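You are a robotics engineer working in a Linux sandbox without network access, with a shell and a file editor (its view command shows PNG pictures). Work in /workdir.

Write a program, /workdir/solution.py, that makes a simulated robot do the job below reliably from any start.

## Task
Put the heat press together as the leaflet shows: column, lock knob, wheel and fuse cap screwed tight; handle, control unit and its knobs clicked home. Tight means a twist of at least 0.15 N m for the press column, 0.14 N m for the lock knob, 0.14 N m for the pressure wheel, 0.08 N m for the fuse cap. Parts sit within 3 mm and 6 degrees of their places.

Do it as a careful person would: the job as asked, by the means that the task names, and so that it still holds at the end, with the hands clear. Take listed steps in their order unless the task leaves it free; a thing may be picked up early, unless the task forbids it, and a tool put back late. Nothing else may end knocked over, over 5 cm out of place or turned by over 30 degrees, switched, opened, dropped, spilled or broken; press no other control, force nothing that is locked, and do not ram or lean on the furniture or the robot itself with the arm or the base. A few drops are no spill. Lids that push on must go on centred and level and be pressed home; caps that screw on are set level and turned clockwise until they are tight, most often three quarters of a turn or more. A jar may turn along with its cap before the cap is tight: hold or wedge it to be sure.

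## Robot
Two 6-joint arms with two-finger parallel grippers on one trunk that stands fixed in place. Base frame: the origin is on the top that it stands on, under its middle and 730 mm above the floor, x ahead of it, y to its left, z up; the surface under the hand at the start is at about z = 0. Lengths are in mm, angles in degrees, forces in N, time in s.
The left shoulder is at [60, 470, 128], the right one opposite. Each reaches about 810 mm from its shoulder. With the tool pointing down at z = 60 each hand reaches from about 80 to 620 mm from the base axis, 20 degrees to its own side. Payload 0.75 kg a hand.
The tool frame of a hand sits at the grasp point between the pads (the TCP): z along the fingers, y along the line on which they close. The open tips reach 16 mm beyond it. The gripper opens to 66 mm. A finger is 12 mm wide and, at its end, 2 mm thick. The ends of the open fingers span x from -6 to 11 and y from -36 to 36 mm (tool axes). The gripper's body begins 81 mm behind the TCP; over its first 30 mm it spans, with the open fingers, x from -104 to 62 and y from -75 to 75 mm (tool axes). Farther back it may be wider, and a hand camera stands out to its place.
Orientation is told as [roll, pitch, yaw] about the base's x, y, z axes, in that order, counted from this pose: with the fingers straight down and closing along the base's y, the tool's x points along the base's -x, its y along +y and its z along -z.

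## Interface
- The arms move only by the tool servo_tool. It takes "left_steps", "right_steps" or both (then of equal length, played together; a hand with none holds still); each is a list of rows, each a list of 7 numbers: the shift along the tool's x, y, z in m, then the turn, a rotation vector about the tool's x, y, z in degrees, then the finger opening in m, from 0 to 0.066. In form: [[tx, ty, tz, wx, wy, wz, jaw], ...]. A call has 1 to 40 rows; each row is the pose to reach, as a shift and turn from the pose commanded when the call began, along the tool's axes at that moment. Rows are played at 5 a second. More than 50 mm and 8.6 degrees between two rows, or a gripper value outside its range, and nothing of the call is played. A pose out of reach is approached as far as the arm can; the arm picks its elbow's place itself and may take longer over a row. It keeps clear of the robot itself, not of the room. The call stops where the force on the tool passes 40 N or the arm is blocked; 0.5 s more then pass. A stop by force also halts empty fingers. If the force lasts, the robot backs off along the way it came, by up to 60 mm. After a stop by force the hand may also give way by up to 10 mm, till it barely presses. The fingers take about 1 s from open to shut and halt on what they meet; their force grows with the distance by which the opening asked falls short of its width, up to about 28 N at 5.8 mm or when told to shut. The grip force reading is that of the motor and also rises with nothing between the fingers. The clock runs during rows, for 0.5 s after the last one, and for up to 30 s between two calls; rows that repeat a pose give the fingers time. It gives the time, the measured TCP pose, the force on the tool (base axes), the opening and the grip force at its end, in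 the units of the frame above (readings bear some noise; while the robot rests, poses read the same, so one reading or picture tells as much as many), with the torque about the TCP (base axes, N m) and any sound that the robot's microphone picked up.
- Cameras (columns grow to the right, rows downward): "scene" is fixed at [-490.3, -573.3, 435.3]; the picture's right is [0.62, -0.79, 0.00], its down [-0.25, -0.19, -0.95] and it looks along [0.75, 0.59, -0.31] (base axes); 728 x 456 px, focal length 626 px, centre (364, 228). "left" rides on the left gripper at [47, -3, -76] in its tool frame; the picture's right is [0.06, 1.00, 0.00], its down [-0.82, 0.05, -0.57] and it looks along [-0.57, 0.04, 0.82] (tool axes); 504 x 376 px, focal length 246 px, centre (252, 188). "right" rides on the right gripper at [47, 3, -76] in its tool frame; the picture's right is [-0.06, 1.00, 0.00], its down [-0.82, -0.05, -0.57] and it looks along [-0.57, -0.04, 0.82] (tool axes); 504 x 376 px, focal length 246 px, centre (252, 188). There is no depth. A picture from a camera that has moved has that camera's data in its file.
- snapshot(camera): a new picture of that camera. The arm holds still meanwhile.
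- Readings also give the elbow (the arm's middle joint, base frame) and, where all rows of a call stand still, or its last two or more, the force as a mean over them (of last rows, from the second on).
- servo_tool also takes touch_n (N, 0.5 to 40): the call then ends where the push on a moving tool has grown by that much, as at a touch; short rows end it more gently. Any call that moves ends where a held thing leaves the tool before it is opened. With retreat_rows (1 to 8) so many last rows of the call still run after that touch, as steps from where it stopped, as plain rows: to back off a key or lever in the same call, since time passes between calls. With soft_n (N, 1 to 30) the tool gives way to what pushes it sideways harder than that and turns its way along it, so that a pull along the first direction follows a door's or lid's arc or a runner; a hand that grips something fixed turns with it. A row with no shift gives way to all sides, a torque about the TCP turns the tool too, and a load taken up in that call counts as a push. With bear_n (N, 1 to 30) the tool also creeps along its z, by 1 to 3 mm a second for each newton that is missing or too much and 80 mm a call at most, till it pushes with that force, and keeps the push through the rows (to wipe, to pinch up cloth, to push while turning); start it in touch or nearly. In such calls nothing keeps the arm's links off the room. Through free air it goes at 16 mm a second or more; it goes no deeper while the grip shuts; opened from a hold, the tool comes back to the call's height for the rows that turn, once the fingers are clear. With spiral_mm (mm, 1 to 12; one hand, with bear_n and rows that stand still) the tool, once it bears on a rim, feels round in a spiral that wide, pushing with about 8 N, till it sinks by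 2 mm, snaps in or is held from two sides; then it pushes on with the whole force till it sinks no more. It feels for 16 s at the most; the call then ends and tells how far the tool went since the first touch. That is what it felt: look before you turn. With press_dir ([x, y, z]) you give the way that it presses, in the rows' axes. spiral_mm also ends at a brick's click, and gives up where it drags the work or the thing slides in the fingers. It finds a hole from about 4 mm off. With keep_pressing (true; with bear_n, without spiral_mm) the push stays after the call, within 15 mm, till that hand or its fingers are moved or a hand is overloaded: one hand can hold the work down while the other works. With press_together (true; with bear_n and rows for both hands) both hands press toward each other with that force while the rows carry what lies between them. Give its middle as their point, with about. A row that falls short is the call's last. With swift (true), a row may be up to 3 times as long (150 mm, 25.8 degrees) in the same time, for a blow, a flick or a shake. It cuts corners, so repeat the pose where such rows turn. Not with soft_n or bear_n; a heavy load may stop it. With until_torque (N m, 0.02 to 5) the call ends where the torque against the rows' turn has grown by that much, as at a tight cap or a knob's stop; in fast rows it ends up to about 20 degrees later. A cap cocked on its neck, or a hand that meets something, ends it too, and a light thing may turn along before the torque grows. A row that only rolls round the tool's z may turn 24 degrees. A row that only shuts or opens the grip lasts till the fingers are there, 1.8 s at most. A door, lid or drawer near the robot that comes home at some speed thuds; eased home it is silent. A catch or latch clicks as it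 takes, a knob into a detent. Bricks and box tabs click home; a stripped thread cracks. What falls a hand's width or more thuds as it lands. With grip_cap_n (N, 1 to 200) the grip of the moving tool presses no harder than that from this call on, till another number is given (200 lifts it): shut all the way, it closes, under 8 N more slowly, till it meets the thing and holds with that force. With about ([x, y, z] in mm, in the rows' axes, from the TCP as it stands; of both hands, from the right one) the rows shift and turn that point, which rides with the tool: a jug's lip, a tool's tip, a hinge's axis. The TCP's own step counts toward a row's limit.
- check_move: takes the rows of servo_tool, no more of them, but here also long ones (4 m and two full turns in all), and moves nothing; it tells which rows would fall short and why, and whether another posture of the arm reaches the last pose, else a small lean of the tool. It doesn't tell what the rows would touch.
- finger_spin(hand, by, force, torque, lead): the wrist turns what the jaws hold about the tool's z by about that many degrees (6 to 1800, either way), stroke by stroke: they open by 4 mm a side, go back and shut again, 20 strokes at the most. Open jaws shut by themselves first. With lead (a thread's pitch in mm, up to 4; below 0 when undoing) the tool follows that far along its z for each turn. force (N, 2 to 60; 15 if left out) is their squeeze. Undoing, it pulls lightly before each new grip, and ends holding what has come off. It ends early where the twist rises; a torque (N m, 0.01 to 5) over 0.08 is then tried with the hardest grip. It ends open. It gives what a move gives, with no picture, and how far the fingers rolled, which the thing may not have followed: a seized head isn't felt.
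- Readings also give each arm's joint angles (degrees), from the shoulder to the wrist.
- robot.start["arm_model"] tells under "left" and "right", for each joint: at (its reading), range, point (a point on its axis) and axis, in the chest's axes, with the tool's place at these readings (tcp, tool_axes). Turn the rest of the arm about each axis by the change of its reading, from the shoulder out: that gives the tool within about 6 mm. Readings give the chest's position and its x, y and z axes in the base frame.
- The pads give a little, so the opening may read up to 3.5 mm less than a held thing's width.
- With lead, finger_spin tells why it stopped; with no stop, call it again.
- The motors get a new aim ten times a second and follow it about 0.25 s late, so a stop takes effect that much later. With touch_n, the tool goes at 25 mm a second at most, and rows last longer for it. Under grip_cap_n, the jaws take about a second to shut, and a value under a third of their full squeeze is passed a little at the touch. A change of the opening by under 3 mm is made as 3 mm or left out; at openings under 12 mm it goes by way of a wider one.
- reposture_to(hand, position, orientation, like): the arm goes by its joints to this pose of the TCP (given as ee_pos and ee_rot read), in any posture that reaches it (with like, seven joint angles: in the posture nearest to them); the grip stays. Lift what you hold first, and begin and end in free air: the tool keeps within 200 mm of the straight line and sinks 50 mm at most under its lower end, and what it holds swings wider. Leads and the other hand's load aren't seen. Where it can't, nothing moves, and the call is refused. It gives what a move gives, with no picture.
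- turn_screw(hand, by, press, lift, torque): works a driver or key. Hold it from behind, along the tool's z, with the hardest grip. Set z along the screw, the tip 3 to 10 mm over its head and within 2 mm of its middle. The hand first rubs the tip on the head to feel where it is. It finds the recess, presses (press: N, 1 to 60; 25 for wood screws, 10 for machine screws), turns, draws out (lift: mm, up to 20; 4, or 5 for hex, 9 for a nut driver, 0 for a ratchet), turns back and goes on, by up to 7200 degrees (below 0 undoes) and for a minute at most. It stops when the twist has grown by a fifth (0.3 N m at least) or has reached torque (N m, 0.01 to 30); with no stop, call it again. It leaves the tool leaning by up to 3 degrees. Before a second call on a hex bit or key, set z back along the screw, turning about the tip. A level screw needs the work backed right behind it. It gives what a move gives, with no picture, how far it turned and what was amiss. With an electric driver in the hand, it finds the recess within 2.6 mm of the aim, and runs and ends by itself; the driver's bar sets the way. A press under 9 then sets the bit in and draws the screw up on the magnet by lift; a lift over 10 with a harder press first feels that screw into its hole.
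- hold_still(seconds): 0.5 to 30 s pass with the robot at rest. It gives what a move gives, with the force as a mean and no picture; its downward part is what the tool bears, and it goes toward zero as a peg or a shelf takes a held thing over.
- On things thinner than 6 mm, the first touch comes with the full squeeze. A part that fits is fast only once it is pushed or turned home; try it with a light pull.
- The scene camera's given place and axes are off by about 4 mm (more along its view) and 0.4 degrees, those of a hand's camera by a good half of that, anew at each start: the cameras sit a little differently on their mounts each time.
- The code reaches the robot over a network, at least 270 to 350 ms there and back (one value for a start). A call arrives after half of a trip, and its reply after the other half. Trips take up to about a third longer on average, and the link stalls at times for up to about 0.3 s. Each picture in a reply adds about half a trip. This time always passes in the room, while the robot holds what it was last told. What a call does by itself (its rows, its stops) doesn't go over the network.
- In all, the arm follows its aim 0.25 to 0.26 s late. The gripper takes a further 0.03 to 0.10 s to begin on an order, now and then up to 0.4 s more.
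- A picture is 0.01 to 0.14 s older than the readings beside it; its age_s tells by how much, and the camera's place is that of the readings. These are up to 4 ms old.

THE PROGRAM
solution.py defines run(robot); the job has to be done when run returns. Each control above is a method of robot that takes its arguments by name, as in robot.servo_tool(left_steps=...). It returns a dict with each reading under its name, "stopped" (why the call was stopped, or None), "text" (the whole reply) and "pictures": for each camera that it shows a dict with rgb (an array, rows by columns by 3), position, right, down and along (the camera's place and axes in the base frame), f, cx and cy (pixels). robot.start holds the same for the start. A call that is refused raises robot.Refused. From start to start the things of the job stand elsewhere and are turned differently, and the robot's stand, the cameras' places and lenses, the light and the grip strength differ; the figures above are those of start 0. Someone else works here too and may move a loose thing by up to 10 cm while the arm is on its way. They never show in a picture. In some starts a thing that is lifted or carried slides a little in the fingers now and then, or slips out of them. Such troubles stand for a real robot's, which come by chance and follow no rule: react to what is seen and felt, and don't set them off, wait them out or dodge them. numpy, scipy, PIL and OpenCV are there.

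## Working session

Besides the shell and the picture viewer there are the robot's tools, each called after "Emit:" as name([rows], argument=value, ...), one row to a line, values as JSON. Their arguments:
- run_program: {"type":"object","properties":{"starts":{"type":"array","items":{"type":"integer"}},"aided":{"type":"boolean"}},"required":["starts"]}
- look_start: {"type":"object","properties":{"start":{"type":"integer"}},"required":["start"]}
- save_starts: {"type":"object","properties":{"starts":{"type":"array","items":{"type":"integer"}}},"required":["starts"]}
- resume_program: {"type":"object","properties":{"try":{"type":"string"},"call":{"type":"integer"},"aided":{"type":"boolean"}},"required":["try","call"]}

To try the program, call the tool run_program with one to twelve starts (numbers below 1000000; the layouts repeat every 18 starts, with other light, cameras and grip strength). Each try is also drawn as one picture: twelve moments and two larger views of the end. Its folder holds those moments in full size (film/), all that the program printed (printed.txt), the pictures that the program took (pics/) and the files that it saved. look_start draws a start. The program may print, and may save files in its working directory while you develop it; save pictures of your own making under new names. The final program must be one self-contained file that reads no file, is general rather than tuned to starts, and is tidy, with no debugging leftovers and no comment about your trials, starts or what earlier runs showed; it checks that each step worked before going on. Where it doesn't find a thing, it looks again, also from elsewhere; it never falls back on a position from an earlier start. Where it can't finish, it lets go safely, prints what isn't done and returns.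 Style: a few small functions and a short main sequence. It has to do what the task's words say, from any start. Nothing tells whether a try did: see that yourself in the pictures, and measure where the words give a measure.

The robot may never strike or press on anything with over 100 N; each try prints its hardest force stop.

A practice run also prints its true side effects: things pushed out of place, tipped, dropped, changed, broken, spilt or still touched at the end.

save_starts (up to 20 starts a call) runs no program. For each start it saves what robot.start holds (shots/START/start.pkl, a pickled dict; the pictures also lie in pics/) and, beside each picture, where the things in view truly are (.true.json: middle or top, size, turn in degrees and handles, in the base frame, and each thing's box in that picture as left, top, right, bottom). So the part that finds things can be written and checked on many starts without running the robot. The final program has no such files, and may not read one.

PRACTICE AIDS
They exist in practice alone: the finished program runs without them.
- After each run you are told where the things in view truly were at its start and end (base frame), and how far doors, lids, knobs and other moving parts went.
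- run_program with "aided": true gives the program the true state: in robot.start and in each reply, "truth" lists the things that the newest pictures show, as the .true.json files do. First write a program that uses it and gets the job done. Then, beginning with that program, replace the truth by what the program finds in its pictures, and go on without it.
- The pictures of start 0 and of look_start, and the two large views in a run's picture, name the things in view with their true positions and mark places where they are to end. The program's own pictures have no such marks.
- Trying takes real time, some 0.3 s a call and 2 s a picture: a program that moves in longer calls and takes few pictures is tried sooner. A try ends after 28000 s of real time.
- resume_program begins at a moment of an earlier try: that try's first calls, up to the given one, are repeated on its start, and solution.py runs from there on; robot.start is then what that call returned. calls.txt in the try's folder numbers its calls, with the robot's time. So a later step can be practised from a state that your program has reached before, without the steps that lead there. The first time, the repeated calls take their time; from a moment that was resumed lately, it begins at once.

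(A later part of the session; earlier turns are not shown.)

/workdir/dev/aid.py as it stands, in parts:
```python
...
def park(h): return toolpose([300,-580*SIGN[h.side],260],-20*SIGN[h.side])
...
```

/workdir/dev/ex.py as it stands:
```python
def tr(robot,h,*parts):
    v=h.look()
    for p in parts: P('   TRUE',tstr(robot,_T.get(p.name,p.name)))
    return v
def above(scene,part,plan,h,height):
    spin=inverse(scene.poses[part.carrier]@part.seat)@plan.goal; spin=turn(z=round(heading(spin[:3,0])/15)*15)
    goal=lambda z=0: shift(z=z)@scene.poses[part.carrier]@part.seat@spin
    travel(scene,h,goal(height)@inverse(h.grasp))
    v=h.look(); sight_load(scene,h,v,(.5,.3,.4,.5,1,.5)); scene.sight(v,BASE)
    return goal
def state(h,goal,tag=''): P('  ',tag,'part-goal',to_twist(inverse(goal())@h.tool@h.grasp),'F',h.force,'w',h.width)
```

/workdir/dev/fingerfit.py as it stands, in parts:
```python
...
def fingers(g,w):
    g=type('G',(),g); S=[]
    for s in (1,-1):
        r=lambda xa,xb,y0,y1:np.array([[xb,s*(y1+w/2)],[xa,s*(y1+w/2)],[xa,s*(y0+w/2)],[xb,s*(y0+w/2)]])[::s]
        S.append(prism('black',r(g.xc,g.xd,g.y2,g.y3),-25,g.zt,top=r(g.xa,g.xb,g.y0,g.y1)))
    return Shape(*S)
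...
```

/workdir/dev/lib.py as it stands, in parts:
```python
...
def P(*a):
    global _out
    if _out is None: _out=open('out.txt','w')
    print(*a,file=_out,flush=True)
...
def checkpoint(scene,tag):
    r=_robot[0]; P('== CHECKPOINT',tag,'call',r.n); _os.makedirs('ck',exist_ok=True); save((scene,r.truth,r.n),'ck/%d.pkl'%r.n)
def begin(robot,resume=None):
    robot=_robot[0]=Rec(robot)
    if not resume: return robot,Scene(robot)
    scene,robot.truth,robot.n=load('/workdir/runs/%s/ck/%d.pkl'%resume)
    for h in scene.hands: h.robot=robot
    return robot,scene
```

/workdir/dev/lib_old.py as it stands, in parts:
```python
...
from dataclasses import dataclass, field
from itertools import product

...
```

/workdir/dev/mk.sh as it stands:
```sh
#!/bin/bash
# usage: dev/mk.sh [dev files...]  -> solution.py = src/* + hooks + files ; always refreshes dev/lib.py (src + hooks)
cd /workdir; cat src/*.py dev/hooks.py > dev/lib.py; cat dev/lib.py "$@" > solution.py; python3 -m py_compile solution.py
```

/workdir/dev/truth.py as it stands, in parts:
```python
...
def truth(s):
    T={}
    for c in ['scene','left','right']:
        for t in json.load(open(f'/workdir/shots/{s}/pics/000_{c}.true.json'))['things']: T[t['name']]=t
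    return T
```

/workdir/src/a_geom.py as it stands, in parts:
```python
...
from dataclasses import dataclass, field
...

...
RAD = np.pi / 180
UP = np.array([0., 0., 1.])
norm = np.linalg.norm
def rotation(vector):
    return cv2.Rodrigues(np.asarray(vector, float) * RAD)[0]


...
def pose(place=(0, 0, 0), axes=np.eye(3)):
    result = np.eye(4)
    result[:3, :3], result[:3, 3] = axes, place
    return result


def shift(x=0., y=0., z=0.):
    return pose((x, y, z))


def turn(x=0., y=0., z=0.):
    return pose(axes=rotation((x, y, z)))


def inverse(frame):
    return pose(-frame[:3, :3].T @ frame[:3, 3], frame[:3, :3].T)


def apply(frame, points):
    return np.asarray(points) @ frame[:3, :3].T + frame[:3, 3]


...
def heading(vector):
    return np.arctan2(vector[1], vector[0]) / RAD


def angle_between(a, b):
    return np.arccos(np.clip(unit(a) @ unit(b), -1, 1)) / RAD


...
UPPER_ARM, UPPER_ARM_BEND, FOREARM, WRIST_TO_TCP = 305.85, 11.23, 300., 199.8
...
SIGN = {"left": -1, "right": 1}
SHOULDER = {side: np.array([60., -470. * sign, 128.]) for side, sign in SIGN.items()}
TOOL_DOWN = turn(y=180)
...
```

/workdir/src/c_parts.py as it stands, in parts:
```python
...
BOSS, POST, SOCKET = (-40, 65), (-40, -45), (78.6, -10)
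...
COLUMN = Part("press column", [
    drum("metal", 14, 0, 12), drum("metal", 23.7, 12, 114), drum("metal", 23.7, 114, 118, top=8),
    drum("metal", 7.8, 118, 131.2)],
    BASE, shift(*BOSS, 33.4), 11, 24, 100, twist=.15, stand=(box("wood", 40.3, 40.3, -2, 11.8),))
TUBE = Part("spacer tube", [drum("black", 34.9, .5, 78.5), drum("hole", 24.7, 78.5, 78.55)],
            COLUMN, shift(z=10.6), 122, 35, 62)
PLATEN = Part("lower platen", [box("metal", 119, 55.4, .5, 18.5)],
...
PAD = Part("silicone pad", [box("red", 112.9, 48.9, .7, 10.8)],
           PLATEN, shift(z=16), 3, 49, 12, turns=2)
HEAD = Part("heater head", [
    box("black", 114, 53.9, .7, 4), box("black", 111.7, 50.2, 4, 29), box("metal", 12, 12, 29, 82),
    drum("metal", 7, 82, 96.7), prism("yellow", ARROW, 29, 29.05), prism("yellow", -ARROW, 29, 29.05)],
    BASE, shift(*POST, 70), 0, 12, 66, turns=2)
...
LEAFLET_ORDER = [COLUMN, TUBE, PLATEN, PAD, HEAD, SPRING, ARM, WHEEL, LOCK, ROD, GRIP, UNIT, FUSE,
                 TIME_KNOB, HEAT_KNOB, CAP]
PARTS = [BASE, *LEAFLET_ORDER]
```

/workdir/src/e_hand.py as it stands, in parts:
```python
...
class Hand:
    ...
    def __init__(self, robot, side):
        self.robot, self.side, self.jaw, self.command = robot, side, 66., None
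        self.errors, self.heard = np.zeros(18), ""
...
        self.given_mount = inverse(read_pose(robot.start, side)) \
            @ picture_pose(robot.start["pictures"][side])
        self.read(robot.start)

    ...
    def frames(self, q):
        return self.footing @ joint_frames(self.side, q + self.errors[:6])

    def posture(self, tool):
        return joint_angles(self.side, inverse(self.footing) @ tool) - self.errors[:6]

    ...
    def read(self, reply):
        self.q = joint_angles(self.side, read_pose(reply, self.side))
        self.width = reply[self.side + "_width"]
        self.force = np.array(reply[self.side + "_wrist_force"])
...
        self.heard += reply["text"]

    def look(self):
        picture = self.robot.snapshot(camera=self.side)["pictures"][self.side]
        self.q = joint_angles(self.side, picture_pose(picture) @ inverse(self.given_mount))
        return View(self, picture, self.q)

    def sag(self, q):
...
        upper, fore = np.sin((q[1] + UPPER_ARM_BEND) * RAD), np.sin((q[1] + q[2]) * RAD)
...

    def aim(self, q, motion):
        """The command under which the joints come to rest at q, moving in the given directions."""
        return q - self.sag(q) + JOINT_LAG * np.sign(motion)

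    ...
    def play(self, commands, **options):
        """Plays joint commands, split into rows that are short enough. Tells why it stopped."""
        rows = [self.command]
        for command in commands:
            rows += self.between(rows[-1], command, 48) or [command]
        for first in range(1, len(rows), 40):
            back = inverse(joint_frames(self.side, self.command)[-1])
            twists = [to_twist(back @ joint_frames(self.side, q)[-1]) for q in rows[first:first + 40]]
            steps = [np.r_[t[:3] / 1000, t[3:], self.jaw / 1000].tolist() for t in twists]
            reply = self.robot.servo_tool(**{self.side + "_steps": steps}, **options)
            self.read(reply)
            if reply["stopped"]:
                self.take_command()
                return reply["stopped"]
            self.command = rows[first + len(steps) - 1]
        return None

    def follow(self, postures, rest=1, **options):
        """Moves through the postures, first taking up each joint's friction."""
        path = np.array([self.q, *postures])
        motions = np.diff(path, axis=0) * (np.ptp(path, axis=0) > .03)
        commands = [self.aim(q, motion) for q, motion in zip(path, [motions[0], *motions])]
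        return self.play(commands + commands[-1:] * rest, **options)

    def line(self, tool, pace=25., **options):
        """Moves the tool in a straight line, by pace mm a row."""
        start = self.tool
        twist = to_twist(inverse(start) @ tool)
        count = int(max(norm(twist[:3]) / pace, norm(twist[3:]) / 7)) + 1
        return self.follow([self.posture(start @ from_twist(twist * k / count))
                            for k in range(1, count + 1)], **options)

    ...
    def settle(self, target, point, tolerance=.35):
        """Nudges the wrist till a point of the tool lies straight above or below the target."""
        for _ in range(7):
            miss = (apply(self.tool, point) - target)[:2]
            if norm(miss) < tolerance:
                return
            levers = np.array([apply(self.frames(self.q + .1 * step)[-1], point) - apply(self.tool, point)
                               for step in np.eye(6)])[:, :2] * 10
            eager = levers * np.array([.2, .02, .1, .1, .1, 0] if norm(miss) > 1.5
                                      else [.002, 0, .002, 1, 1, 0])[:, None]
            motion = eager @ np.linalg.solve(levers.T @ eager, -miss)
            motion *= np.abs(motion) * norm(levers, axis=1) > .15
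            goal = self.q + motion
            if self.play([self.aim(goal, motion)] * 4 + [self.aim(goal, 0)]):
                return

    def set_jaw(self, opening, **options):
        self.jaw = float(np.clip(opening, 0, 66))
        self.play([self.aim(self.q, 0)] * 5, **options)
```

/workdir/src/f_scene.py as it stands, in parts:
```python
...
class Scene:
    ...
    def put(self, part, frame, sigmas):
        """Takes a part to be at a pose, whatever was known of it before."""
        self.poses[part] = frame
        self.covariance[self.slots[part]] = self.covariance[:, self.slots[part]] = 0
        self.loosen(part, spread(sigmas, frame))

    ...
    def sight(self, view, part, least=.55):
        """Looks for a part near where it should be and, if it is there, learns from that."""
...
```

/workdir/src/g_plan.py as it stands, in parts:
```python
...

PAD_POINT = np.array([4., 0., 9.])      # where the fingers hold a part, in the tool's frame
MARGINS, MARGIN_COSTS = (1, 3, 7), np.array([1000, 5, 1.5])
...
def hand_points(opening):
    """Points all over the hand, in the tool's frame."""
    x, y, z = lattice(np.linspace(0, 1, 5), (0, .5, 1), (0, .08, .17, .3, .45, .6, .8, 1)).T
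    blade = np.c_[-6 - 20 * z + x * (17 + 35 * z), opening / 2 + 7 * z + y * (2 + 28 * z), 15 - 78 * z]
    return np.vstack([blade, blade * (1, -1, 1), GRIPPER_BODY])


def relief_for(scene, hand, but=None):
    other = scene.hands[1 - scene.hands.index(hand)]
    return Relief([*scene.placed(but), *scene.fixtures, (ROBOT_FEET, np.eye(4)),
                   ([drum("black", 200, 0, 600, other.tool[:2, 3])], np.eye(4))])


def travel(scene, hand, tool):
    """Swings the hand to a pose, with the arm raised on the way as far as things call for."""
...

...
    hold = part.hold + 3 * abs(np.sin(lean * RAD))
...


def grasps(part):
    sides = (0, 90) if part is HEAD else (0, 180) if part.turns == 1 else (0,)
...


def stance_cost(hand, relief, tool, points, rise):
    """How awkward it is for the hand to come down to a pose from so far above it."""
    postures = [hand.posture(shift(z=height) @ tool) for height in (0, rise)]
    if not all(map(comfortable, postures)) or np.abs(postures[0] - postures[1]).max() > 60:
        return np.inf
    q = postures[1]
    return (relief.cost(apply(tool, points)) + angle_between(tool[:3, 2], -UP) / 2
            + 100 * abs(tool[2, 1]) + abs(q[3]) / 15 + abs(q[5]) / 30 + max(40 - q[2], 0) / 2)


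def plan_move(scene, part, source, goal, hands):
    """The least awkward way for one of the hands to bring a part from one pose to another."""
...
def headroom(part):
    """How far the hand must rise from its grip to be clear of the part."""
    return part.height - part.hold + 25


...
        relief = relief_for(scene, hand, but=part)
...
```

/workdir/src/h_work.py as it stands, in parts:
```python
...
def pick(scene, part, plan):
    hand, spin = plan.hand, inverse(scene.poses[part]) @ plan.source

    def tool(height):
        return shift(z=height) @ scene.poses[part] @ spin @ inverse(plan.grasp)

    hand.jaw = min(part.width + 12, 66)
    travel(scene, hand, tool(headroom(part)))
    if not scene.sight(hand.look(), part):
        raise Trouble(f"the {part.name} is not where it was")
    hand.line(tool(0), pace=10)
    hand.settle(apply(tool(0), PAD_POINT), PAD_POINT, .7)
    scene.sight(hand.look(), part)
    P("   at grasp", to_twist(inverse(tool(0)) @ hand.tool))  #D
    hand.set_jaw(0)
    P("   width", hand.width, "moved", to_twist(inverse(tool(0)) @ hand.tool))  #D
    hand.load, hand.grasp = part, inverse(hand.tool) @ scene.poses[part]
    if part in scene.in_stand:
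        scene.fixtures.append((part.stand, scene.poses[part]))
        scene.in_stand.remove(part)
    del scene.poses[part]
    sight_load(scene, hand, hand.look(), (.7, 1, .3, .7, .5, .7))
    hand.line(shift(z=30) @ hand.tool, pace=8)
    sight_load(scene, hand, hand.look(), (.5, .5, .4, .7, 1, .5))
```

```bash
cd /workdir
python3 - <<'EOF'
import re
s=open('src/g_plan.py').read()
s=s.replace("np.array([1., 0., 8.])","np.array([4., 0., 9.])")
a=s.index('def grasps('); b=s.index('def stance_cost')
s=s[:a]+'''def grasp_of(part, lean, side=0):
    """The part's pose in the frame of a tool that leans from its axis by so much."""
    hold = part.hold + 3 * abs(np.sin(lean * RAD))
    return inverse(shift(z=hold) @ turn(z=side) @ turn(y=-lean) @ TOOL_DOWN @ pose(-PAD_POINT))


def grasps(part):
    sides = (0, 90) if part is HEAD else (0, 180) if part.turns == 1 else (0,)
    return [grasp_of(part, lean, side) for side, lean in product(sides, range(-80, 81, 10))]


'''+s[b:]
s+='''def plan_strokes(scene, part):
    """The hand, grasp and run of headings that allow the longest clockwise stroke on a part."""
    plans, points = [], hand_points(min(part.width + 14, 66))
    axis = pose(scene.poses[part][:3, 3])
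    for hand in scene.hands:
        relief = relief_for(scene, hand, but=part)
        headings = heading(axis[:3, 3] - SHOULDER[hand.side]) + np.arange(161, -162, -7)
        for lean in range(0, 50, 10):
            grasp = grasp_of(part, lean)
            for free, run in groupby(headings, lambda angle: 1000 > stance_cost(
                    hand, relief, axis @ turn(z=angle) @ inverse(grasp), points, headroom(part))):
                run = list(run)
                plans.append((free * len(run) / (1 + lean / 20), hand, grasp, run))
    return max(plans, key=lambda plan: plan[0])[1:]


'''
open('src/g_plan.py','w').write(s)
s=open('src/a_geom.py').read().replace("from itertools import product","from itertools import groupby, product"); open('src/a_geom.py','w').write(s)
s=open('src/e_hand.py').read()
s=s.replace('''        self.heard += reply["text"]''','''        self.torque = np.array(reply[self.side + "_torque"])
        self.heard += reply["text"]''')
a=s.index('    def sag('); b=s.index('    def aim(')
s=s[:a]+'''    def sag(self, q):
        """How far the weight of the arm and of its load turns the joints beyond their command."""
        upper, fore = np.sin((q[1] + UPPER_ARM_BEND) * RAD), np.sin((q[1] + q[2]) * RAD)
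        return np.array([0, 1.1 * upper + .65 * fore + .066 * self.weight * (upper + fore),
                         (.42 + .076 * self.weight) * fore, 0, 0, 0])

'''+s[b:]
s=s.replace("self.load, self.grasp = None, None","self.load, self.grasp, self.weight = None, None, 0.")
open('src/e_hand.py','w').write(s)
s=open('src/c_parts.py').read()
s=s.replace("BASE, shift(*BOSS, 32), 12,","BASE, shift(*BOSS, 33.4), 11,").replace("COLUMN, shift(z=12), 120","COLUMN, shift(z=10.6), 122")
open('src/c_parts.py','w').write(s)
EOF
cat > dev/e8.py <<'EOF'
def screw(robot,scene,part,seg=12):
    h,grasp,run=plan_strokes(scene,part); P('strokes',h.side,angle_between(grasp[:3,2],-UP),len(run)*7)
    for o in scene.hands:
        if o is not h and norm(o.tool[:3,3]-park(o)[:3,3])>30: travel(scene,o,park(o))
    axis=pose(scene.poses[part][:3,3]); total=0; op=min(part.width+14,66)
    tool=lambda a,tot: shift(z=-tot/360*(2 if part is COLUMN else 1.5))@axis@turn(z=a)@inverse(grasp)
    h.jaw=op; travel(scene,h,shift(z=headroom(part))@tool(run[0],0)); h.line(tool(run[0],0),pace=10); tight=False
    while total<2300 and not tight:
        h.settle(axis[:3,3],PAD_POINT,.6); h.set_jaw(0)
        for i in range(1,len(run),seg):
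            s=h.follow([h.posture(tool(a,total+run[0]-a)) for a in run[i:i+seg]],until_torque=part.twist); tw=-h.torque@h.tool[:3,2]
            h.look(); t=robot.truth
            P('  %d tw %.2f'%(total+run[0]-run[i:i+seg][-1],tw),'F',h.force,'w',h.width,t[part.name]['yaw'],t[part.name]['foot_top_z'],t[part.name]['tilt'],'base',t['heat press base']['yaw'],t['heat press base']['centre'][:2])
            if s or tw>.22: tight=True; break
        if tight:
            for k in range(3):
                h.follow([h.posture(axis@turn(z=-3)@inverse(axis)@h.tool)],rest=2); h.look(); P('   more tw %.2f'%(-h.torque@h.tool[:3,2]),robot.truth[part.name]['yaw'],robot.truth['heat press base']['yaw'])
        total+=run[0]-run[-1]; h.set_jaw(op)
        if not tight: h.follow([h.posture(tool(a,total)) for a in run[::-1][1:]])
    h.line(shift(z=headroom(part))@h.tool)
def do(robot,scene,part):
    plan=plan_move(scene,part,scene.poses[part],scene.poses[part.carrier]@part.seat,scene.hands); h=plan.hand
    P('#####',part.name,h.side,'cost %.0f lean %.0f'%(plan.cost,angle_between(plan.grasp[:3,2],-UP)))
    for o in scene.hands:
        if o is not h and norm(o.tool[:3,3]-park(o)[:3,3])>30: travel(scene,o,park(o))
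    pick(scene,part,plan)
    goal=above(scene,part,plan,h,part.travel+18); z=lambda: (inverse(goal())@h.tool@h.grasp)[2,3]
    h.line(goal(part.travel+8)@inverse(h.grasp),pace=5); P('   droop %.1f'%(part.travel+8-z())); h.settle(goal()[:3,3],h.grasp[:3,3]); state(h,goal); tr(robot,h,part,part.carrier)
    log=[]; c=z()
    while c>-20:
        c-=3 if c<9 or c>part.travel-22 else min(15,c-6); h.line(goal(c)@inverse(h.grasp),pace=3,rest=1); log.append('%.0f:%.1f(%.0f)'%(c,z(),h.force[2]))
        if z()-c>(14 if part.clicks else 3): break
    P('  ',*log); state(h,goal); tr(robot,h,part,part.carrier)
    T=h.tool@h.grasp; h.set_jaw(min(part.width+10,66)); h.load=None; scene.put(part,T,(1,1,1.5,1,1,.1 if part.round else 1))
    h.line(shift(z=max(headroom(part),part.travel+10))@h.tool,pace=15); scene.sight(tr(robot,h,part),part)
    if part.twist:
        checkpoint(scene,'set '+part.name); screw(robot,scene,part); scene.put(part,shift(z=-4)@scene.poses[part],(1,1,4,.5,.5,.1)); scene.sight(tr(robot,h,part),part)
    checkpoint(scene,part.name)
def run(robot):
    robot,scene=begin(robot,('011_start6',30))
    for h in scene.hands: h.weight=0
    for part in LEAFLET_ORDER[:5]: do(robot,scene,part)
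EOF
dev/mk.sh dev/aid.py dev/ex.py dev/e8.py
```

```text
(no output)
```

Emit:
resume_program(try="011_start6", call=30, aided=true)

```text
start 6: the program ran to its end; ended at 502 s after 213 calls; force stops 0; side effects: none; picture: runs/015_start6/film.png
truly, at the start (base frame, mm): heat press base middle [330.0, 112.0, 25.0], turned -96.0 degrees; lower platen middle [265.0, 425.0, 15.0], turned 15.0 degrees; silicone pad middle [320.0, 335.0, 11.0], turned -4.0 degrees; heater head middle [400.0, 442.0, 54.0], turned -90.0 degrees; coil spring middle [50.0, 328.0, 13.0], turned 47.0 degrees; spacer tube middle [109.0, 264.0, 40.0], turned 29.0 degrees; press arm middle [475.0, 417.0, 18.0], turned 0.0 degrees; press column middle [465.0, 298.0, 73.0], turned -90.0 degrees; lock knob middle [52.0, -92.0, 12.0], turned -155.0 degrees; pressure wheel middle [264.0, -93.0, 17.0], turned 34.0 degrees; handle rod middle [460.0, -285.0, 48.0], turned -90.0 degrees; handle grip middle [124.0, -290.0, 13.0], turned -98.0 degrees; control unit middle [425.0, -125.0, 34.0], turned -90.0 degrees; heat knob middle [331.0, -108.0, 13.0], turned 50.0 degrees; time knob middle [369.0, -180.0, 13.0], turned -19.0 degrees; fuse cap middle [488.0, -369.0, 7.0], turned -140.0 degrees
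truly, at the end (base frame, mm): heat press base middle [330.0, 112.0, 25.0], turned -96.0 degrees; lower platen middle [289.0, 149.0, 54.0], turned -96.0 degrees; silicone pad middle [289.0, 151.0, 70.0], turned -98.0 degrees; heater head middle [293.0, 145.0, 125.0], turned -96.0 degrees; coil spring middle [50.0, 328.0, 13.0], turned 47.0 degrees; spacer tube middle [399.0, 145.0, 85.0], turned -37.0 degrees; press arm middle [475.0, 417.0, 18.0], turned 0.0 degrees; press column middle [399.0, 145.0, 99.0], turned -66.0 degrees; lock knob middle [52.0, -92.0, 12.0], turned -155.0 degrees; pressure wheel middle [264.0, -93.0, 17.0], turned 34.0 degrees; handle rod middle [460.0, -285.0, 48.0], turned -90.0 degrees; handle grip middle [124.0, -290.0, 13.0], turned -98.0 degrees; control unit middle [425.0, -125.0, 34.0], turned -90.0 degrees; heat knob middle [331.0, -108.0, 13.0], turned 50.0 degrees; time knob middle [369.0, -180.0, 13.0], turned -19.0 degrees; fuse cap middle [488.0, -369.0, 7.0], turned -140.0 degrees
```

```bash
cd /workdir && d=$(ls -d runs/* | tail -1); cat $d/out.txt | cut -c1-420
```

```text
##### press column left cost 1 lean 0
 32 see press column q0.77 n130 d[ 0.8 -0.2 -0.8  0.2 -0.1  0. ] err [-0.5 -0.5 -0.4] tilt 0/0.1
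 35 see press column q0.81 n191 d[-0.2  0.3  0.5  0.2 -0.1  0.2] err [-0.4 -0.3 -0.4] tilt 0/0.1
   at grasp [ 0.43  0.14 -0.81 -0.03  0.38 -0.04]
   width 23.1 moved [-0.2  -0.05 -1.28 -0.07  0.17 -0.04]
 37 load press column q0.81 n92 d[ 0.2  0.1  0.1 -0.2 -0.1 -0. ] err [-0.4 -0.3 -0.6] tilt 0/0.2
 39 load press column q0.87 n90 d[ 0.5  0.9  0.   0.5 -0.2 -0. ] err [-0.4 -0.2 -0.4] tilt 1/0.6
 41 load press column q0.62 n90 d[-0.2  0.   0.1  0.   0.1  0. ] err [-1.  -0.8  0.2] tilt 0/0.5
 41 see base q0.97 n145 d[ 0.7  0.1 -0.2  0.1  0.  -0.1] err [ 0.1  0.1 -0.9] tilt 0/0.1
   droop 2.4
    part-goal [ 0.77 -0.1  15.85 -0.12  0.1   0.2 ] F [ 1.  -0.8 -2.1] w 23.1
   TRUE press column [400.0, 145.0, 115.0] yaw -50.0 tilt 0 z [49.0, 181.0]
   TRUE heat press base [330.0, 112.0, 25.0] yaw -96.0 tilt 0 z [0.0, 49.0]
   13:13.2(-0) 10:9.8(-1) 7:8.2(6) 4:8.1(17)
    part-goal [ 0.89 -0.66  8.14  0.05 -0.22 -0.3 ] F [ 3.9 -5.8 17.4] w 23.1
   TRUE press column [399.0, 145.0, 107.0] yaw -50.0 tilt 0 z [41.0, 174.0]
   TRUE heat press base [330.0, 112.0, 25.0] yaw -96.0 tilt 0 z [0.0, 49.0]
   TRUE press column [399.0, 145.0, 107.0] yaw -50.0 tilt 0 z [41.0, 174.0]
 58 see press column q0.59 n89 d[-0.1 -0.1 -0.2  0.  -0.1  0. ] err [-0.1 -0.8 -0.1] tilt 0/0.3
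== CHECKPOINT set press column call 58
strokes left 0.00011459665254114654 329
  84 tw 0.10 F [-6.6  8.9 -8.7] w 23.1 -135.0 [41.0, 173.0] 0 base -96.0 [330.0, 112.0]
  168 tw 0.05 F [ 13.5 -11.5   3. ] w 23.1 141.0 [40.0, 173.0] 0 base -96.0 [330.0, 112.0]
  252 tw 0.03 F [ 7.9 -8.4  0.6] w 23.1 57.0 [40.0, 172.0] 0 base -96.0 [330.0, 112.0]
  322 tw 0.03 F [ 5.7 -5.9 -2.8] w 23.1 -13.0 [39.0, 172.0] 0 base -96.0 [330.0, 112.0]
  406 tw 0.06 F [ 3.8 -1.8 -0.8] w 23.1 -95.0 [39.0, 171.0] 0 base -96.0 [330.0, 112.0]
  490 tw 0.07 F [12.7 -9.5 -0.2] w 23.1 -178.0 [39.0, 171.0] 0 base -96.0 [330.0, 112.0]
  574 tw 0.07 F [ 3.4 -3.5 -0.5] w 23.1 99.0 [38.0, 170.0] 0 base -96.0 [330.0, 112.0]
  644 tw 0.04 F [  9.7 -10.4   2.2] w 23.1 29.0 [38.0, 170.0] 0 base -96.0 [330.0, 112.0]
  728 tw 0.07 F [ 1.5 -1.   0.2] w 23.4 -54.0 [37.0, 170.0] 0 base -96.0 [330.0, 112.0]
  812 tw -0.01 F [ 16.6 -15.    0.7] w 23.4 -138.0 [37.0, 169.0] 0 base -96.0 [330.0, 112.0]
  896 tw 0.06 F [ 13.1 -12.    1.8] w 23.4 139.0 [36.0, 169.0] 0 base -96.0 [330.0, 112.0]
  966 tw 0.04 F [ 1.5 -3.8 -1.3] w 23.4 69.0 [36.0, 168.0] 0 base -96.0 [330.0, 112.0]
  1050 tw 0.07 F [-9.   9.8 -3.9] w 23.4 -15.0 [35.0, 168.0] 0 base -96.0 [330.0, 112.0]
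  1134 tw 0.06 F [ 13.7 -11.1   1.8] w 23.4 -99.0 [35.0, 167.0] 0 base -96.0 [330.0, 112.0]
  1218 tw 0.03 F [ 11.1 -10.2   0.5] w 23.4 177.0 [35.0, 167.0] 0 base -96.0 [330.0, 112.0]
  1288 tw 0.03 F [ 6.7 -7.4 -2.8] w 23.4 106.0 [34.0, 167.0] 0 base -96.0 [330.0, 112.0]
  1372 tw 0.07 F [-7.9  9.3 -1. ] w 23.1 22.0 [34.0, 166.0] 0 base -96.0 [330.0, 113.0]
  1456 tw 0.25 F [ 14.1 -12.6   3. ] w 23.1 -61.0 [33.0, 166.0] 0 base -96.0 [330.0, 113.0]
   more tw 0.26 -62.0 -96.0
   more tw 0.35 -64.0 -96.0
   more tw 0.32 -66.0 -96.0
   TRUE press column [399.0, 145.0, 99.0] yaw -66.0 tilt 0 z [33.0, 166.0]
 126 see press column q0.66 n82 d[ 0.6  0.  -6.5  0.1 -0.1  0. ] err [-0.3 -0.8  1.4] tilt 0/0.4
== CHECKPOINT press column call 126
##### spacer tube left cost 6 lean 0
 128 see spacer tube q0.77 n136 d[-1.  -1.1  0.4 -0.  -0.1 -0.1] err [-0.2 -1.3 -0.7] tilt 0/0.0
 131 see spacer tube q0.69 n190 d[ 0.2  0.4  0.7 -0.1 -0.1  0.3] err [-0.2 -1.1 -0.7] tilt 0/0.1
   at grasp [ 0.14 -0.94  2.57  0.34  0.76  0.33]
   width 32.9 moved [-0.3  -0.67  2.36  0.32  0.67  0.3 ]
 133 load spacer tube q0.74 n153 d[-0.4 -0.2  0.3 -0.1 -0.1  0.1] err [-0.4 -0.4 -0.5] tilt 0/0.1
 135 load spacer tube q0.73 n152 d[-0.   0.   0.3 -0.   0.   0. ] err [-1.1 -1.1 -0. ] tilt 0/0.3
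 137 load spacer tube q0.86 n151 d[-0.2 -0.4  0.3 -0.5  0.2  0. ] err [-0.4  0.8  0.6] tilt 0/0.2
 137 see base q0.87 n141 d[-0.5  0.   0.3  0.   0.   0.1] err [ 0.1 -0.9 -0.9] tilt 0/0.1
   droop 2.9
    part-goal [  0.85  -0.13 127.12   0.2    0.49  -0.08] F [ 12.5 -12.2   7. ] w 32.9
   TRUE spacer tube [398.0, 144.0, 212.0] yaw -37.0 tilt 1 z [172.0, 252.0]
   TRUE press column [399.0, 145.0, 99.0] yaw -66.0 tilt 0 z [33.0, 166.0]
   124:120.6(6) 121:116.7(6) 118:114.4(6) 115:113.1(7) 112:109.2(6) 109:107.4(4) 106:102.4(5) 103:100.7(5) 100:99.3(4) 97:95.8(5) 82:78.6(4) 67:65.5(3) 52:51.8(2) 37:35.4(5) 22:24.9(5) 7:8.7(-0) 4:5.1(4) 1:1.8(5) -2:0.1(12) -5:-0.1(17)
    part-goal [ 1.3   0.77 -0.06 -0.02 -0.38  0.1 ] F [ 7.2 -4.2 16.6] w 32.9
   TRUE spacer tube [399.0, 145.0, 85.0] yaw -37.0 tilt 0 z [45.0, 124.0]
   TRUE press column [399.0, 145.0, 99.0] yaw -66.0 tilt 0 z [33.0, 166.0]
   TRUE spacer tube [399.0, 145.0, 85.0] yaw -37.0 tilt 0 z [45.0, 124.0]
 163 see spacer tube q0.56 n58 d[-0.  -0.1  0.1 -0.1  0.  -0. ] err [-0.2 -0.5 -0.1] tilt 0/0.5
== CHECKPOINT spacer tube call 163
##### lower platen left cost 2 lean 0
 165 see lower platen q0.95 n167 d[-1.8 -0.3 -0.2  0.  -0.1 -0.3] err [-1.4 -0.7 -0.8] tilt 0/0.0
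 168 see lower platen q0.86 n181 d[-0.4 -0.2  0.2  0.  -0.3 -0. ] err [-1.7 -0.9 -0.8] tilt 0/0.2
   at grasp [-0.95  0.13  1.54 -0.12 -0.08  0.69]
   width 55.6 moved [-0.6  -0.15  1.42 -0.07 -0.02  0.66]
 170 load lower platen q0.89 n166 d[-1.3  0.1 -0.   0.   0.2 -0.2] err [-2.7 -1.6 -0.9] tilt 0/0.1
 172 load lower platen q0.92 n168 d[ 1.1  0.   0.6  0.  -1.1 -0. ] err [-1.1 -0.9  0.6] tilt 0/1.0
 174 load lower platen q0.93 n166 d[ 0.  -0.1  0.4  0.2  0.3 -0.1] err [0.4 0.6 0.6] tilt 2/0.8
 174 see base q0.98 n143 d[ 0.4  0.1  0.4  0.1 -0.1 -0. ] err [ 0.1 -0.9 -0.9] tilt 0/0.1
   droop 2.8
    part-goal [ 0.15 -0.81 11.64  0.9   0.79  0.03] F [-0.7  3.1 -3.2] w 55.6
   TRUE lower platen [288.0, 156.0, 62.0] yaw -96.0 tilt 2 z [50.0, 73.0]
   TRUE heat press base [330.0, 113.0, 25.0] yaw -96.0 tilt 0 z [0.0, 49.0]
   8:8.4(9) 5:8.1(15) 2:7.4(13)
    part-goal [ 2.23  0.09  7.44  0.52 -0.51 -0.06] F [-2.4  0.  13.3] w 55.6
   TRUE lower platen [289.0, 154.0, 58.0] yaw -96.0 tilt 2 z [47.0, 69.0]
   TRUE heat press base [330.0, 112.0, 25.0] yaw -96.0 tilt 0 z [0.0, 49.0]
   TRUE lower platen [289.0, 153.0, 54.0] yaw -96.0 tilt 9 z [36.0, 73.0]
 190 see lower platen q0.69 n165 d[-2.5  1.3 -4.9 -1.   2.8 -1.3] err [ 1.   3.2 -0.2] tilt 9/2.3
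== CHECKPOINT lower platen call 190
##### silicone pad left cost 5 lean 0
 192 see silicone pad q0.99 n159 d[-0.6 -1.2  0.3  0.   0.   0.3] err [-0.6 -1.1 -0.5] tilt 0/0.0
 194 see silicone pad q0.99 n183 d[-0.1  0.3  0.3 -0.   0.  -0. ] err [-0.6 -1.  -0.5] tilt 0/0.0
   at grasp [ 0.21 -0.28  0.47 -0.2  -0.04 -0.09]
   width 45.8 moved [ 0.2  -0.25  0.69 -0.14 -0.01 -0.17]
 196 load silicone pad q0.59 n151 d[ 0.   0.9 -0.  -0.  -0.  -0. ] err [-0.2  0.3 -0.3] tilt 0/0.0
 198 load silicone pad q0.59 n152 d[-0.1 -0.3 -1.2  0.  -1.6  0.4] err [-0.2 -0.2 -1.5] tilt 0/1.4
 200 load silicone pad q0.69 n153 d[ 0.1 -0.1 -0.6 -0.1 -0.7  0.1] err [-0.2 -0.9 -2.3] tilt 4/2.0
 200 see base q0.98 n190 d[ 0.4  0.2 -0.1 -0.  -0.1  0. ] err [-0.1 -0.2 -0.8] tilt 0/0.1
   droop 0.1
    part-goal [-0.3   0.32 11.9   1.08  0.62 -0.1 ] F [-0.9  3.  -2.4] w 45.8
   TRUE silicone pad [289.0, 156.0, 80.0] yaw -98.0 tilt 5 z [68.0, 91.0]
   TRUE lower platen [289.0, 153.0, 54.0] yaw -96.0 tilt 9 z [36.0, 73.0]
   9:7.6(5) 6:6.5(6) 3:4.2(6) -0:2.7(13) -3:2.6(22)
    part-goal [ 1.9   0.13  2.56  0.49 -0.59 -0.18] F [-1.  -3.7 21.5] w 45.8
   TRUE silicone pad [289.0, 155.0, 70.0] yaw -98.0 tilt 9 z [56.0, 85.0]
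   TRUE lower platen [289.0, 152.0, 54.0] yaw -96.0 tilt 9 z [36.0, 73.0]
   TRUE silicone pad [289.0, 155.0, 70.0] yaw -98.0 tilt 9 z [56.0, 85.0]
 218 see silicone pad q0.71 n161 d[-1.9  0.1  0.4 -0.7  2.9 -1.5] err [ 0.3  0.  -1.7] tilt 9/4.5
== CHECKPOINT silicone pad call 218
##### heater head left cost 2 lean 0
 220 see heater head q0.90 n267 d[ 0.4 -1.6 -0.5  0.  -0.1  0.3] err [-1.5 -0.4 -0.7] tilt 0/0.0
 222 see heater head q0.81 n271 d[ 0.4  0.1 -0.5 -0.1 -0.1 -0. ] err [-1.4 -0.6 -0.7] tilt 0/0.1
   at grasp [-0.42  0.88  0.06 -0.02  0.02 -0.06]
   width 11.5 moved [-0.17  0.13  0.31 -0.07  0.1  -0.25]
 224 load heater head q0.85 n237 d[-0.2  0.  -0.1 -0.1  0.1  0.1] err [-1.2 -1.3 -1. ] tilt 0/0.0
 226 load heater head q0.85 n238 d[-0.   0.1  0.1  0.1  0.1 -0. ] err [-1.1 -0.9 -1. ] tilt 1/0.8
 228 load heater head q0.75 n241 d[-0.  -0.2  0.  -0.4  0.   0. ] err [-0.7 -1.5  0.7] tilt 1/0.9
 228 see base q0.99 n182 d[-0.   0.2 -0.2  0.1  0.1  0. ] err [-0.  -0.4 -0.8] tilt 0/0.1
   droop -1.8
    part-goal [-0.6   0.31 10.3   0.06  0.15  0.22] F [ 0.5  0.2 -1.9] w 11.5
   TRUE heater head [290.0, 159.0, 129.0] yaw -96.0 tilt 1 z [78.0, 179.0]
   TRUE heat press base [330.0, 112.0, 25.0] yaw -96.0 tilt 0 z [0.0, 49.0]
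   7:9.1(15) 4:8.6(20)
    part-goal [ 3.47  1.75  8.59  0.68 -0.64  0.12] F [ 3.  -8.  20.5] w 11.9
   TRUE heater head [291.0, 156.0, 127.0] yaw -96.0 tilt 3 z [75.0, 179.0]
   TRUE heat press base [330.0, 112.0, 25.0] yaw -96.0 tilt 0 z [0.0, 49.0]
   TRUE heater head [293.0, 145.0, 125.0] yaw -96.0 tilt 12 z [64.0, 185.0]
 243 see heater head q0.43 n250 d[ 1.9 -0.7  0.5 -0.4  1.6 -0.2] err [-2.5  8.6  2. ] tilt 12/0.9
== CHECKPOINT heater head call 243
```

```bash
cd /workdir && d=runs/015_start6/o; python3 dev/mont.py $d/0041_load* $d/0137_load* $d/0168* $d/0172* $d/0174_load* $d/0190* $d/0200_load* $d/0228_load*  -c 2
```

```text
(no output)
```

View /workdir/view/m.png

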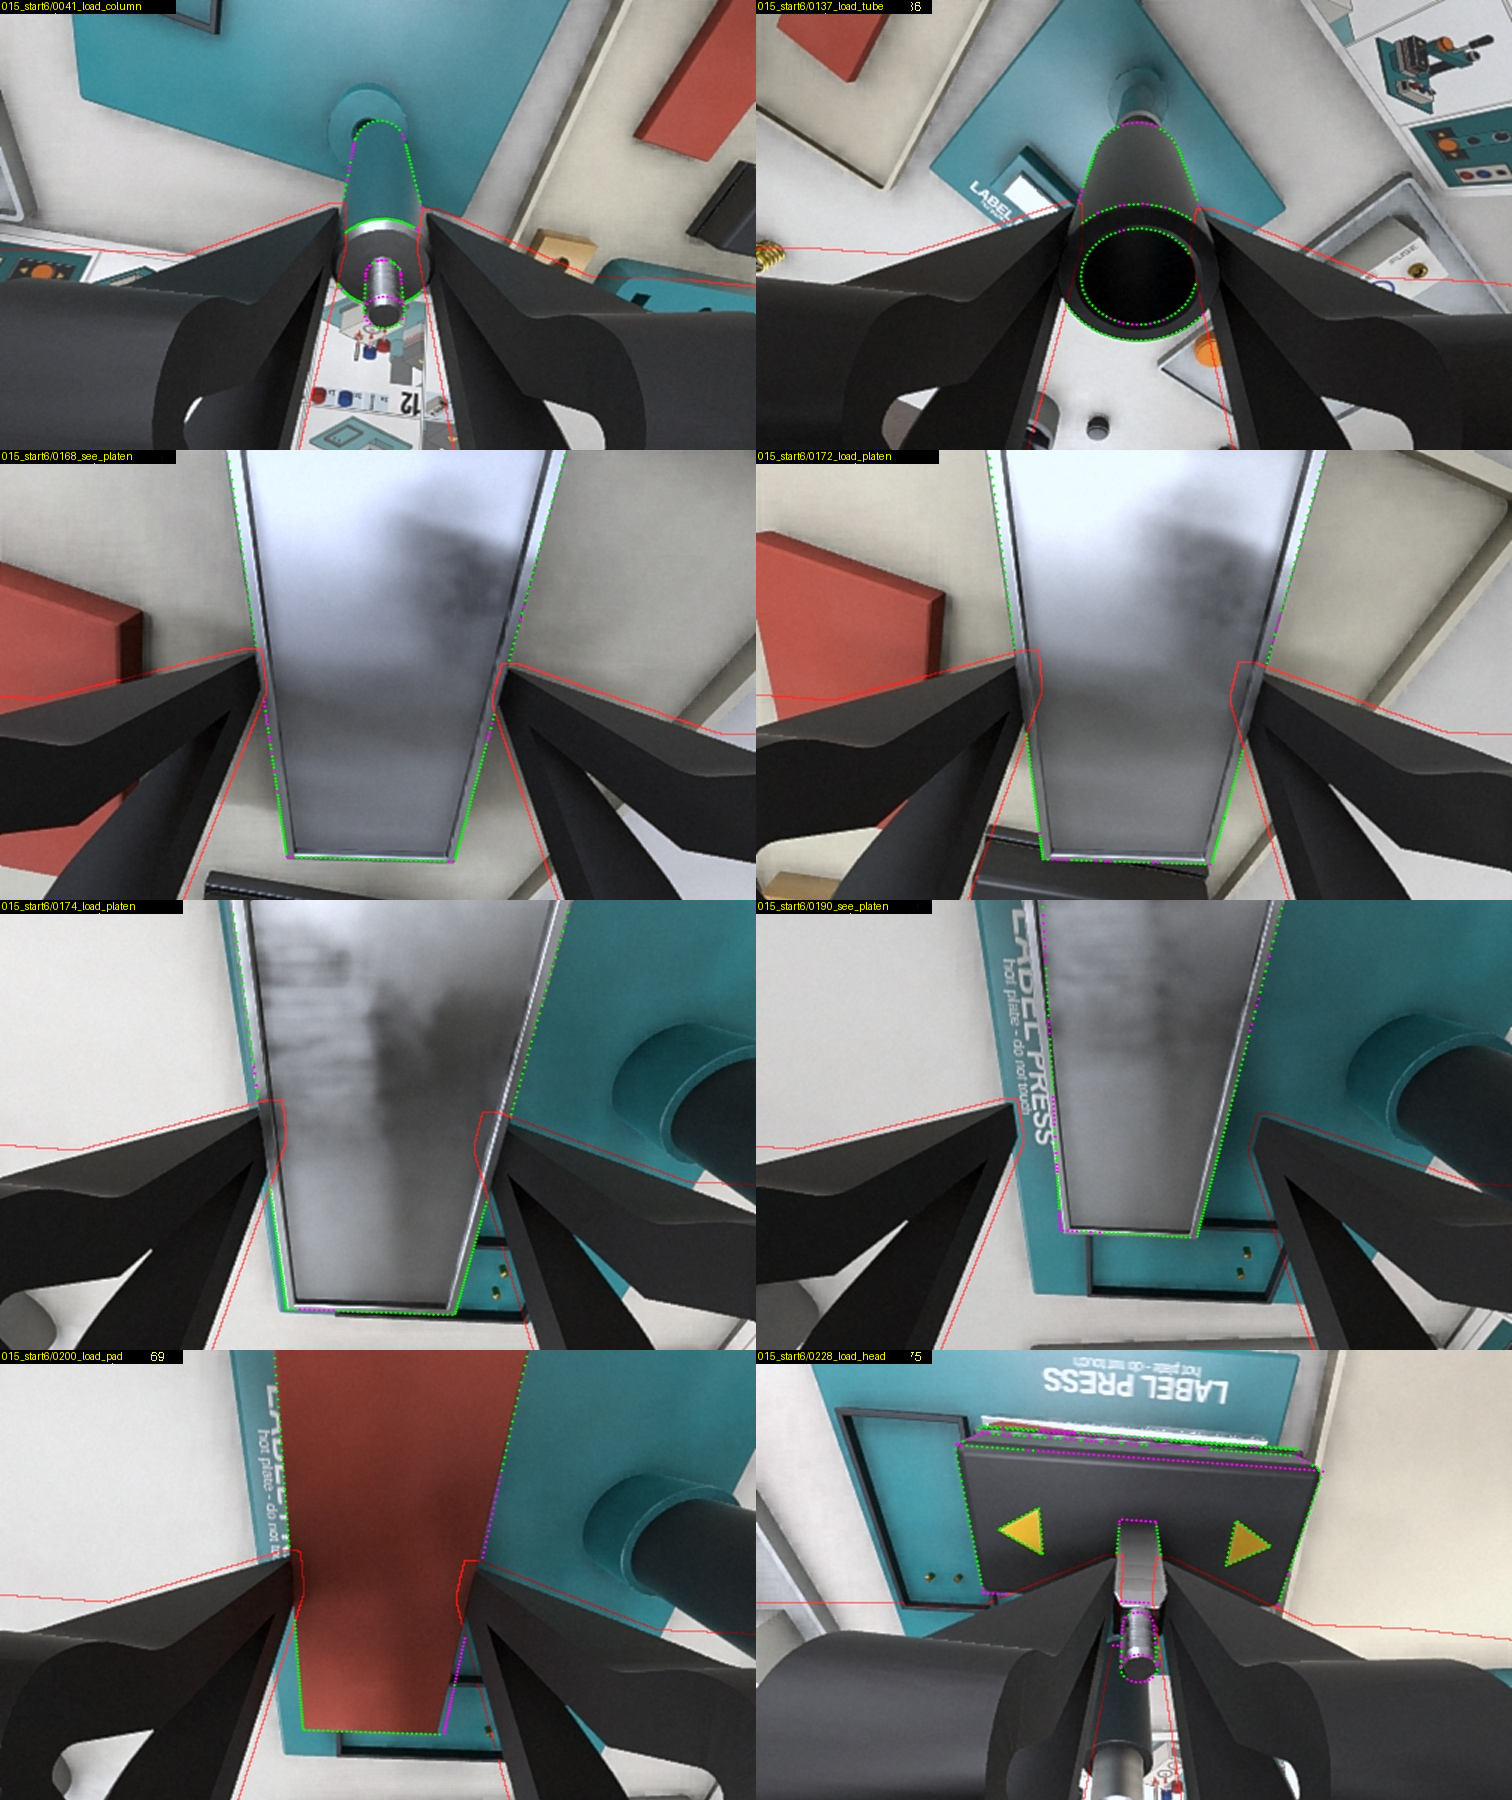

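```bash
cd /workdir
python3 - <<'EOF'
s=open('src/e_hand.py').read()
s=s.replace('''            self.command = rows[first + len(steps) - 1]
''','''            self.command = rows[first + len(steps) - 1]
        played(self, rows)  #D
''')
s=s.replace('''    def set_jaw(''','''    def levers(self, point):
        """How far a point of the tool moves for a degree of each joint."""
        here = apply(self.tool, point)
        return np.array([apply(self.frames(self.q + step)[-1], point) - here
                         for step in np.eye(6) / 10]) * 10

    def dip(self, depth):
        """Lowers the tool by the shoulder alone, so that the other joints stay just as they are."""
        motion = np.eye(6)[1] * -depth / self.levers(np.zeros(3))[1, 2]
        shares = np.r_[np.linspace(0, 1, 3 + int(abs(depth) / 2)), 1]
        self.play([self.aim(self.q + share * motion, motion) for share in shares])

    def set_jaw(''')
s=s.replace('''            levers = np.array([apply(self.frames(self.q + .1 * step)[-1], point) - apply(self.tool, point)
                               for step in np.eye(6)])[:, :2] * 10
''','''            levers = self.levers(point)[:, :2]
''').replace('''            if norm(miss) < tolerance:
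''','''            settling(miss, _, tolerance)  #D
            if norm(miss) < tolerance:
''')
open('src/e_hand.py','w').write(s)
s=open('src/h_work.py').read().replace("hand.set_jaw(0)","hand.set_jaw(0, grip_cap_n=8 if part is PAD else 200)"); open('src/h_work.py','w').write(s)
open('dev/hooks.py','a').write('''
def played(h,rows):
    with open('plays.txt','a') as f: print(_robot[0].n,SIGN[h.side],PARTS.index(h.load) if h.load else 0,*np.round(np.r_[rows[max(len(rows)-5,0)],rows[-1],h.q],3),file=f)
_ms=[]
def settling(miss,k,tol):
    if k==0: _ms.clear()
    _ms.append('%.1f'%norm(miss))
    if norm(miss)<tol and k>0 or k==6: P('   settle',*_ms)
''')
s=open('dev/e8.py').read()
a=s.index("    h.line(goal(part.travel+8)"); b=s.index("    while c>-20:")
s=s[:a]+'''    h.line(goal(part.travel+7)@inverse(h.grasp),pace=5); P('   droop %.1f'%(part.travel+7-z())); pt=h.grasp[:3,3]
    for k in range(8):
        lv=h.levers(pt)[1]; off=rotation(UP*137.5*k)[0]*.6*k**.5
        h.settle(goal()[:3,3]+off+lv/lv[2]*(z()-part.travel),pt); a=z(); h.dip(a-part.travel+3); state(h,goal,'peck %d from %.1f'%(k,a))
        if k==0: tr(robot,h,part,part.carrier)
        if z()<part.travel-1.5 or part.travel<2: break
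        h.dip(-3.5)
    log=[]; c=z()
'''+s[b:]
s=s.replace("begin(robot,('011_start6',30))","begin(robot,('015_start6',163))").replace("LEAFLET_ORDER[:5]","LEAFLET_ORDER[2:7]")
open('dev/e8.py','w').write(s)
EOF
dev/mk.sh dev/aid.py dev/ex.py dev/e8.py
```

```text
(no output)
```

Emit:
resume_program(try="015_start6", call=163, aided=true)

```text
start 6: the program crashed; ended at 714 s after 160 calls; force stops 0; side effects: none; picture: runs/016_start6/film.png
truly, at the start (base frame, mm): heat press base middle [330.0, 112.0, 25.0], turned -96.0 degrees; lower platen middle [265.0, 425.0, 15.0], turned 15.0 degrees; silicone pad middle [320.0, 335.0, 11.0], turned -4.0 degrees; heater head middle [400.0, 442.0, 54.0], turned -90.0 degrees; coil spring middle [50.0, 328.0, 13.0], turned 47.0 degrees; spacer tube middle [109.0, 264.0, 40.0], turned 29.0 degrees; press arm middle [475.0, 417.0, 18.0], turned 0.0 degrees; press column middle [465.0, 298.0, 73.0], turned -90.0 degrees; lock knob middle [52.0, -92.0, 12.0], turned -155.0 degrees; pressure wheel middle [264.0, -93.0, 17.0], turned 34.0 degrees; handle rod middle [460.0, -285.0, 48.0], turned -90.0 degrees; handle grip middle [124.0, -290.0, 13.0], turned -98.0 degrees; control unit middle [425.0, -125.0, 34.0], turned -90.0 degrees; heat knob middle [331.0, -108.0, 13.0], turned 50.0 degrees; time knob middle [369.0, -180.0, 13.0], turned -19.0 degrees; fuse cap middle [488.0, -369.0, 7.0], turned -140.0 degrees
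truly, at the end (base frame, mm): heat press base middle [330.0, 112.0, 25.0], turned -96.0 degrees; lower platen middle [289.0, 157.0, 50.0], turned -96.0 degrees; silicone pad middle [290.0, 162.0, 64.0], turned -96.0 degrees; heater head middle [281.0, 171.0, 118.0], turned -97.0 degrees; coil spring middle [327.0, 140.0, 26.0], turned -51.0 degrees; spacer tube middle [399.0, 145.0, 85.0], turned -37.0 degrees; press arm middle [475.0, 417.0, 18.0], turned 0.0 degrees; press column middle [399.0, 145.0, 99.0], turned -66.0 degrees; lock knob middle [52.0, -92.0, 12.0], turned -155.0 degrees; pressure wheel middle [264.0, -93.0, 17.0], turned 34.0 degrees; handle rod middle [460.0, -285.0, 48.0], turned -90.0 degrees; handle grip middle [124.0, -290.0, 13.0], turned -98.0 degrees; control unit middle [425.0, -125.0, 34.0], turned -90.0 degrees; heat knob middle [331.0, -108.0, 13.0], turned 50.0 degrees; time knob middle [369.0, -180.0, 13.0], turned -19.0 degrees; fuse cap middle [488.0, -369.0, 7.0], turned -140.0 degrees
Traceback (most recent call last):
  File "solution.py", line 1062, in run
    for part in LEAFLET_ORDER[2:7]: do(robot,scene,part)
                                    ~~^^^^^^^^^^^^^^^^^^
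  File "solution.py", line 1045, in do
    h.settle(goal()[:3,3]+off+lv/lv[2]*(z()-part.travel),pt); a=z(); h.dip(a-part.travel+3); state(h,goal,'peck %d from %.1f'%(k,a))
    ~~~~~~~~^^^^^^^^^^^^^^^^^^^^^^^^^^^^^^^^^^^^^^^^^^^^^^^^
  File "solution.py", line 604, in settle
    if self.play([self.aim(goal, motion)] * 4 + [self.aim(goal, 0)]):
       ~~~~~~~~~^^^^^^^^^^^^^^^^^^^^^^^^^^^^^^^^^^^^^^^^^^^^^^^^^^^^
  File "solution.py", line 559, in play
    reply = self.robot.servo_tool(**{self.side + "_steps": steps}, **options)
  File "solution.py", line 899, in g
    try: d=f(**kw)
           ~^^^^^^
Refused: row 1 steps farther than a row can; nothing moved
```

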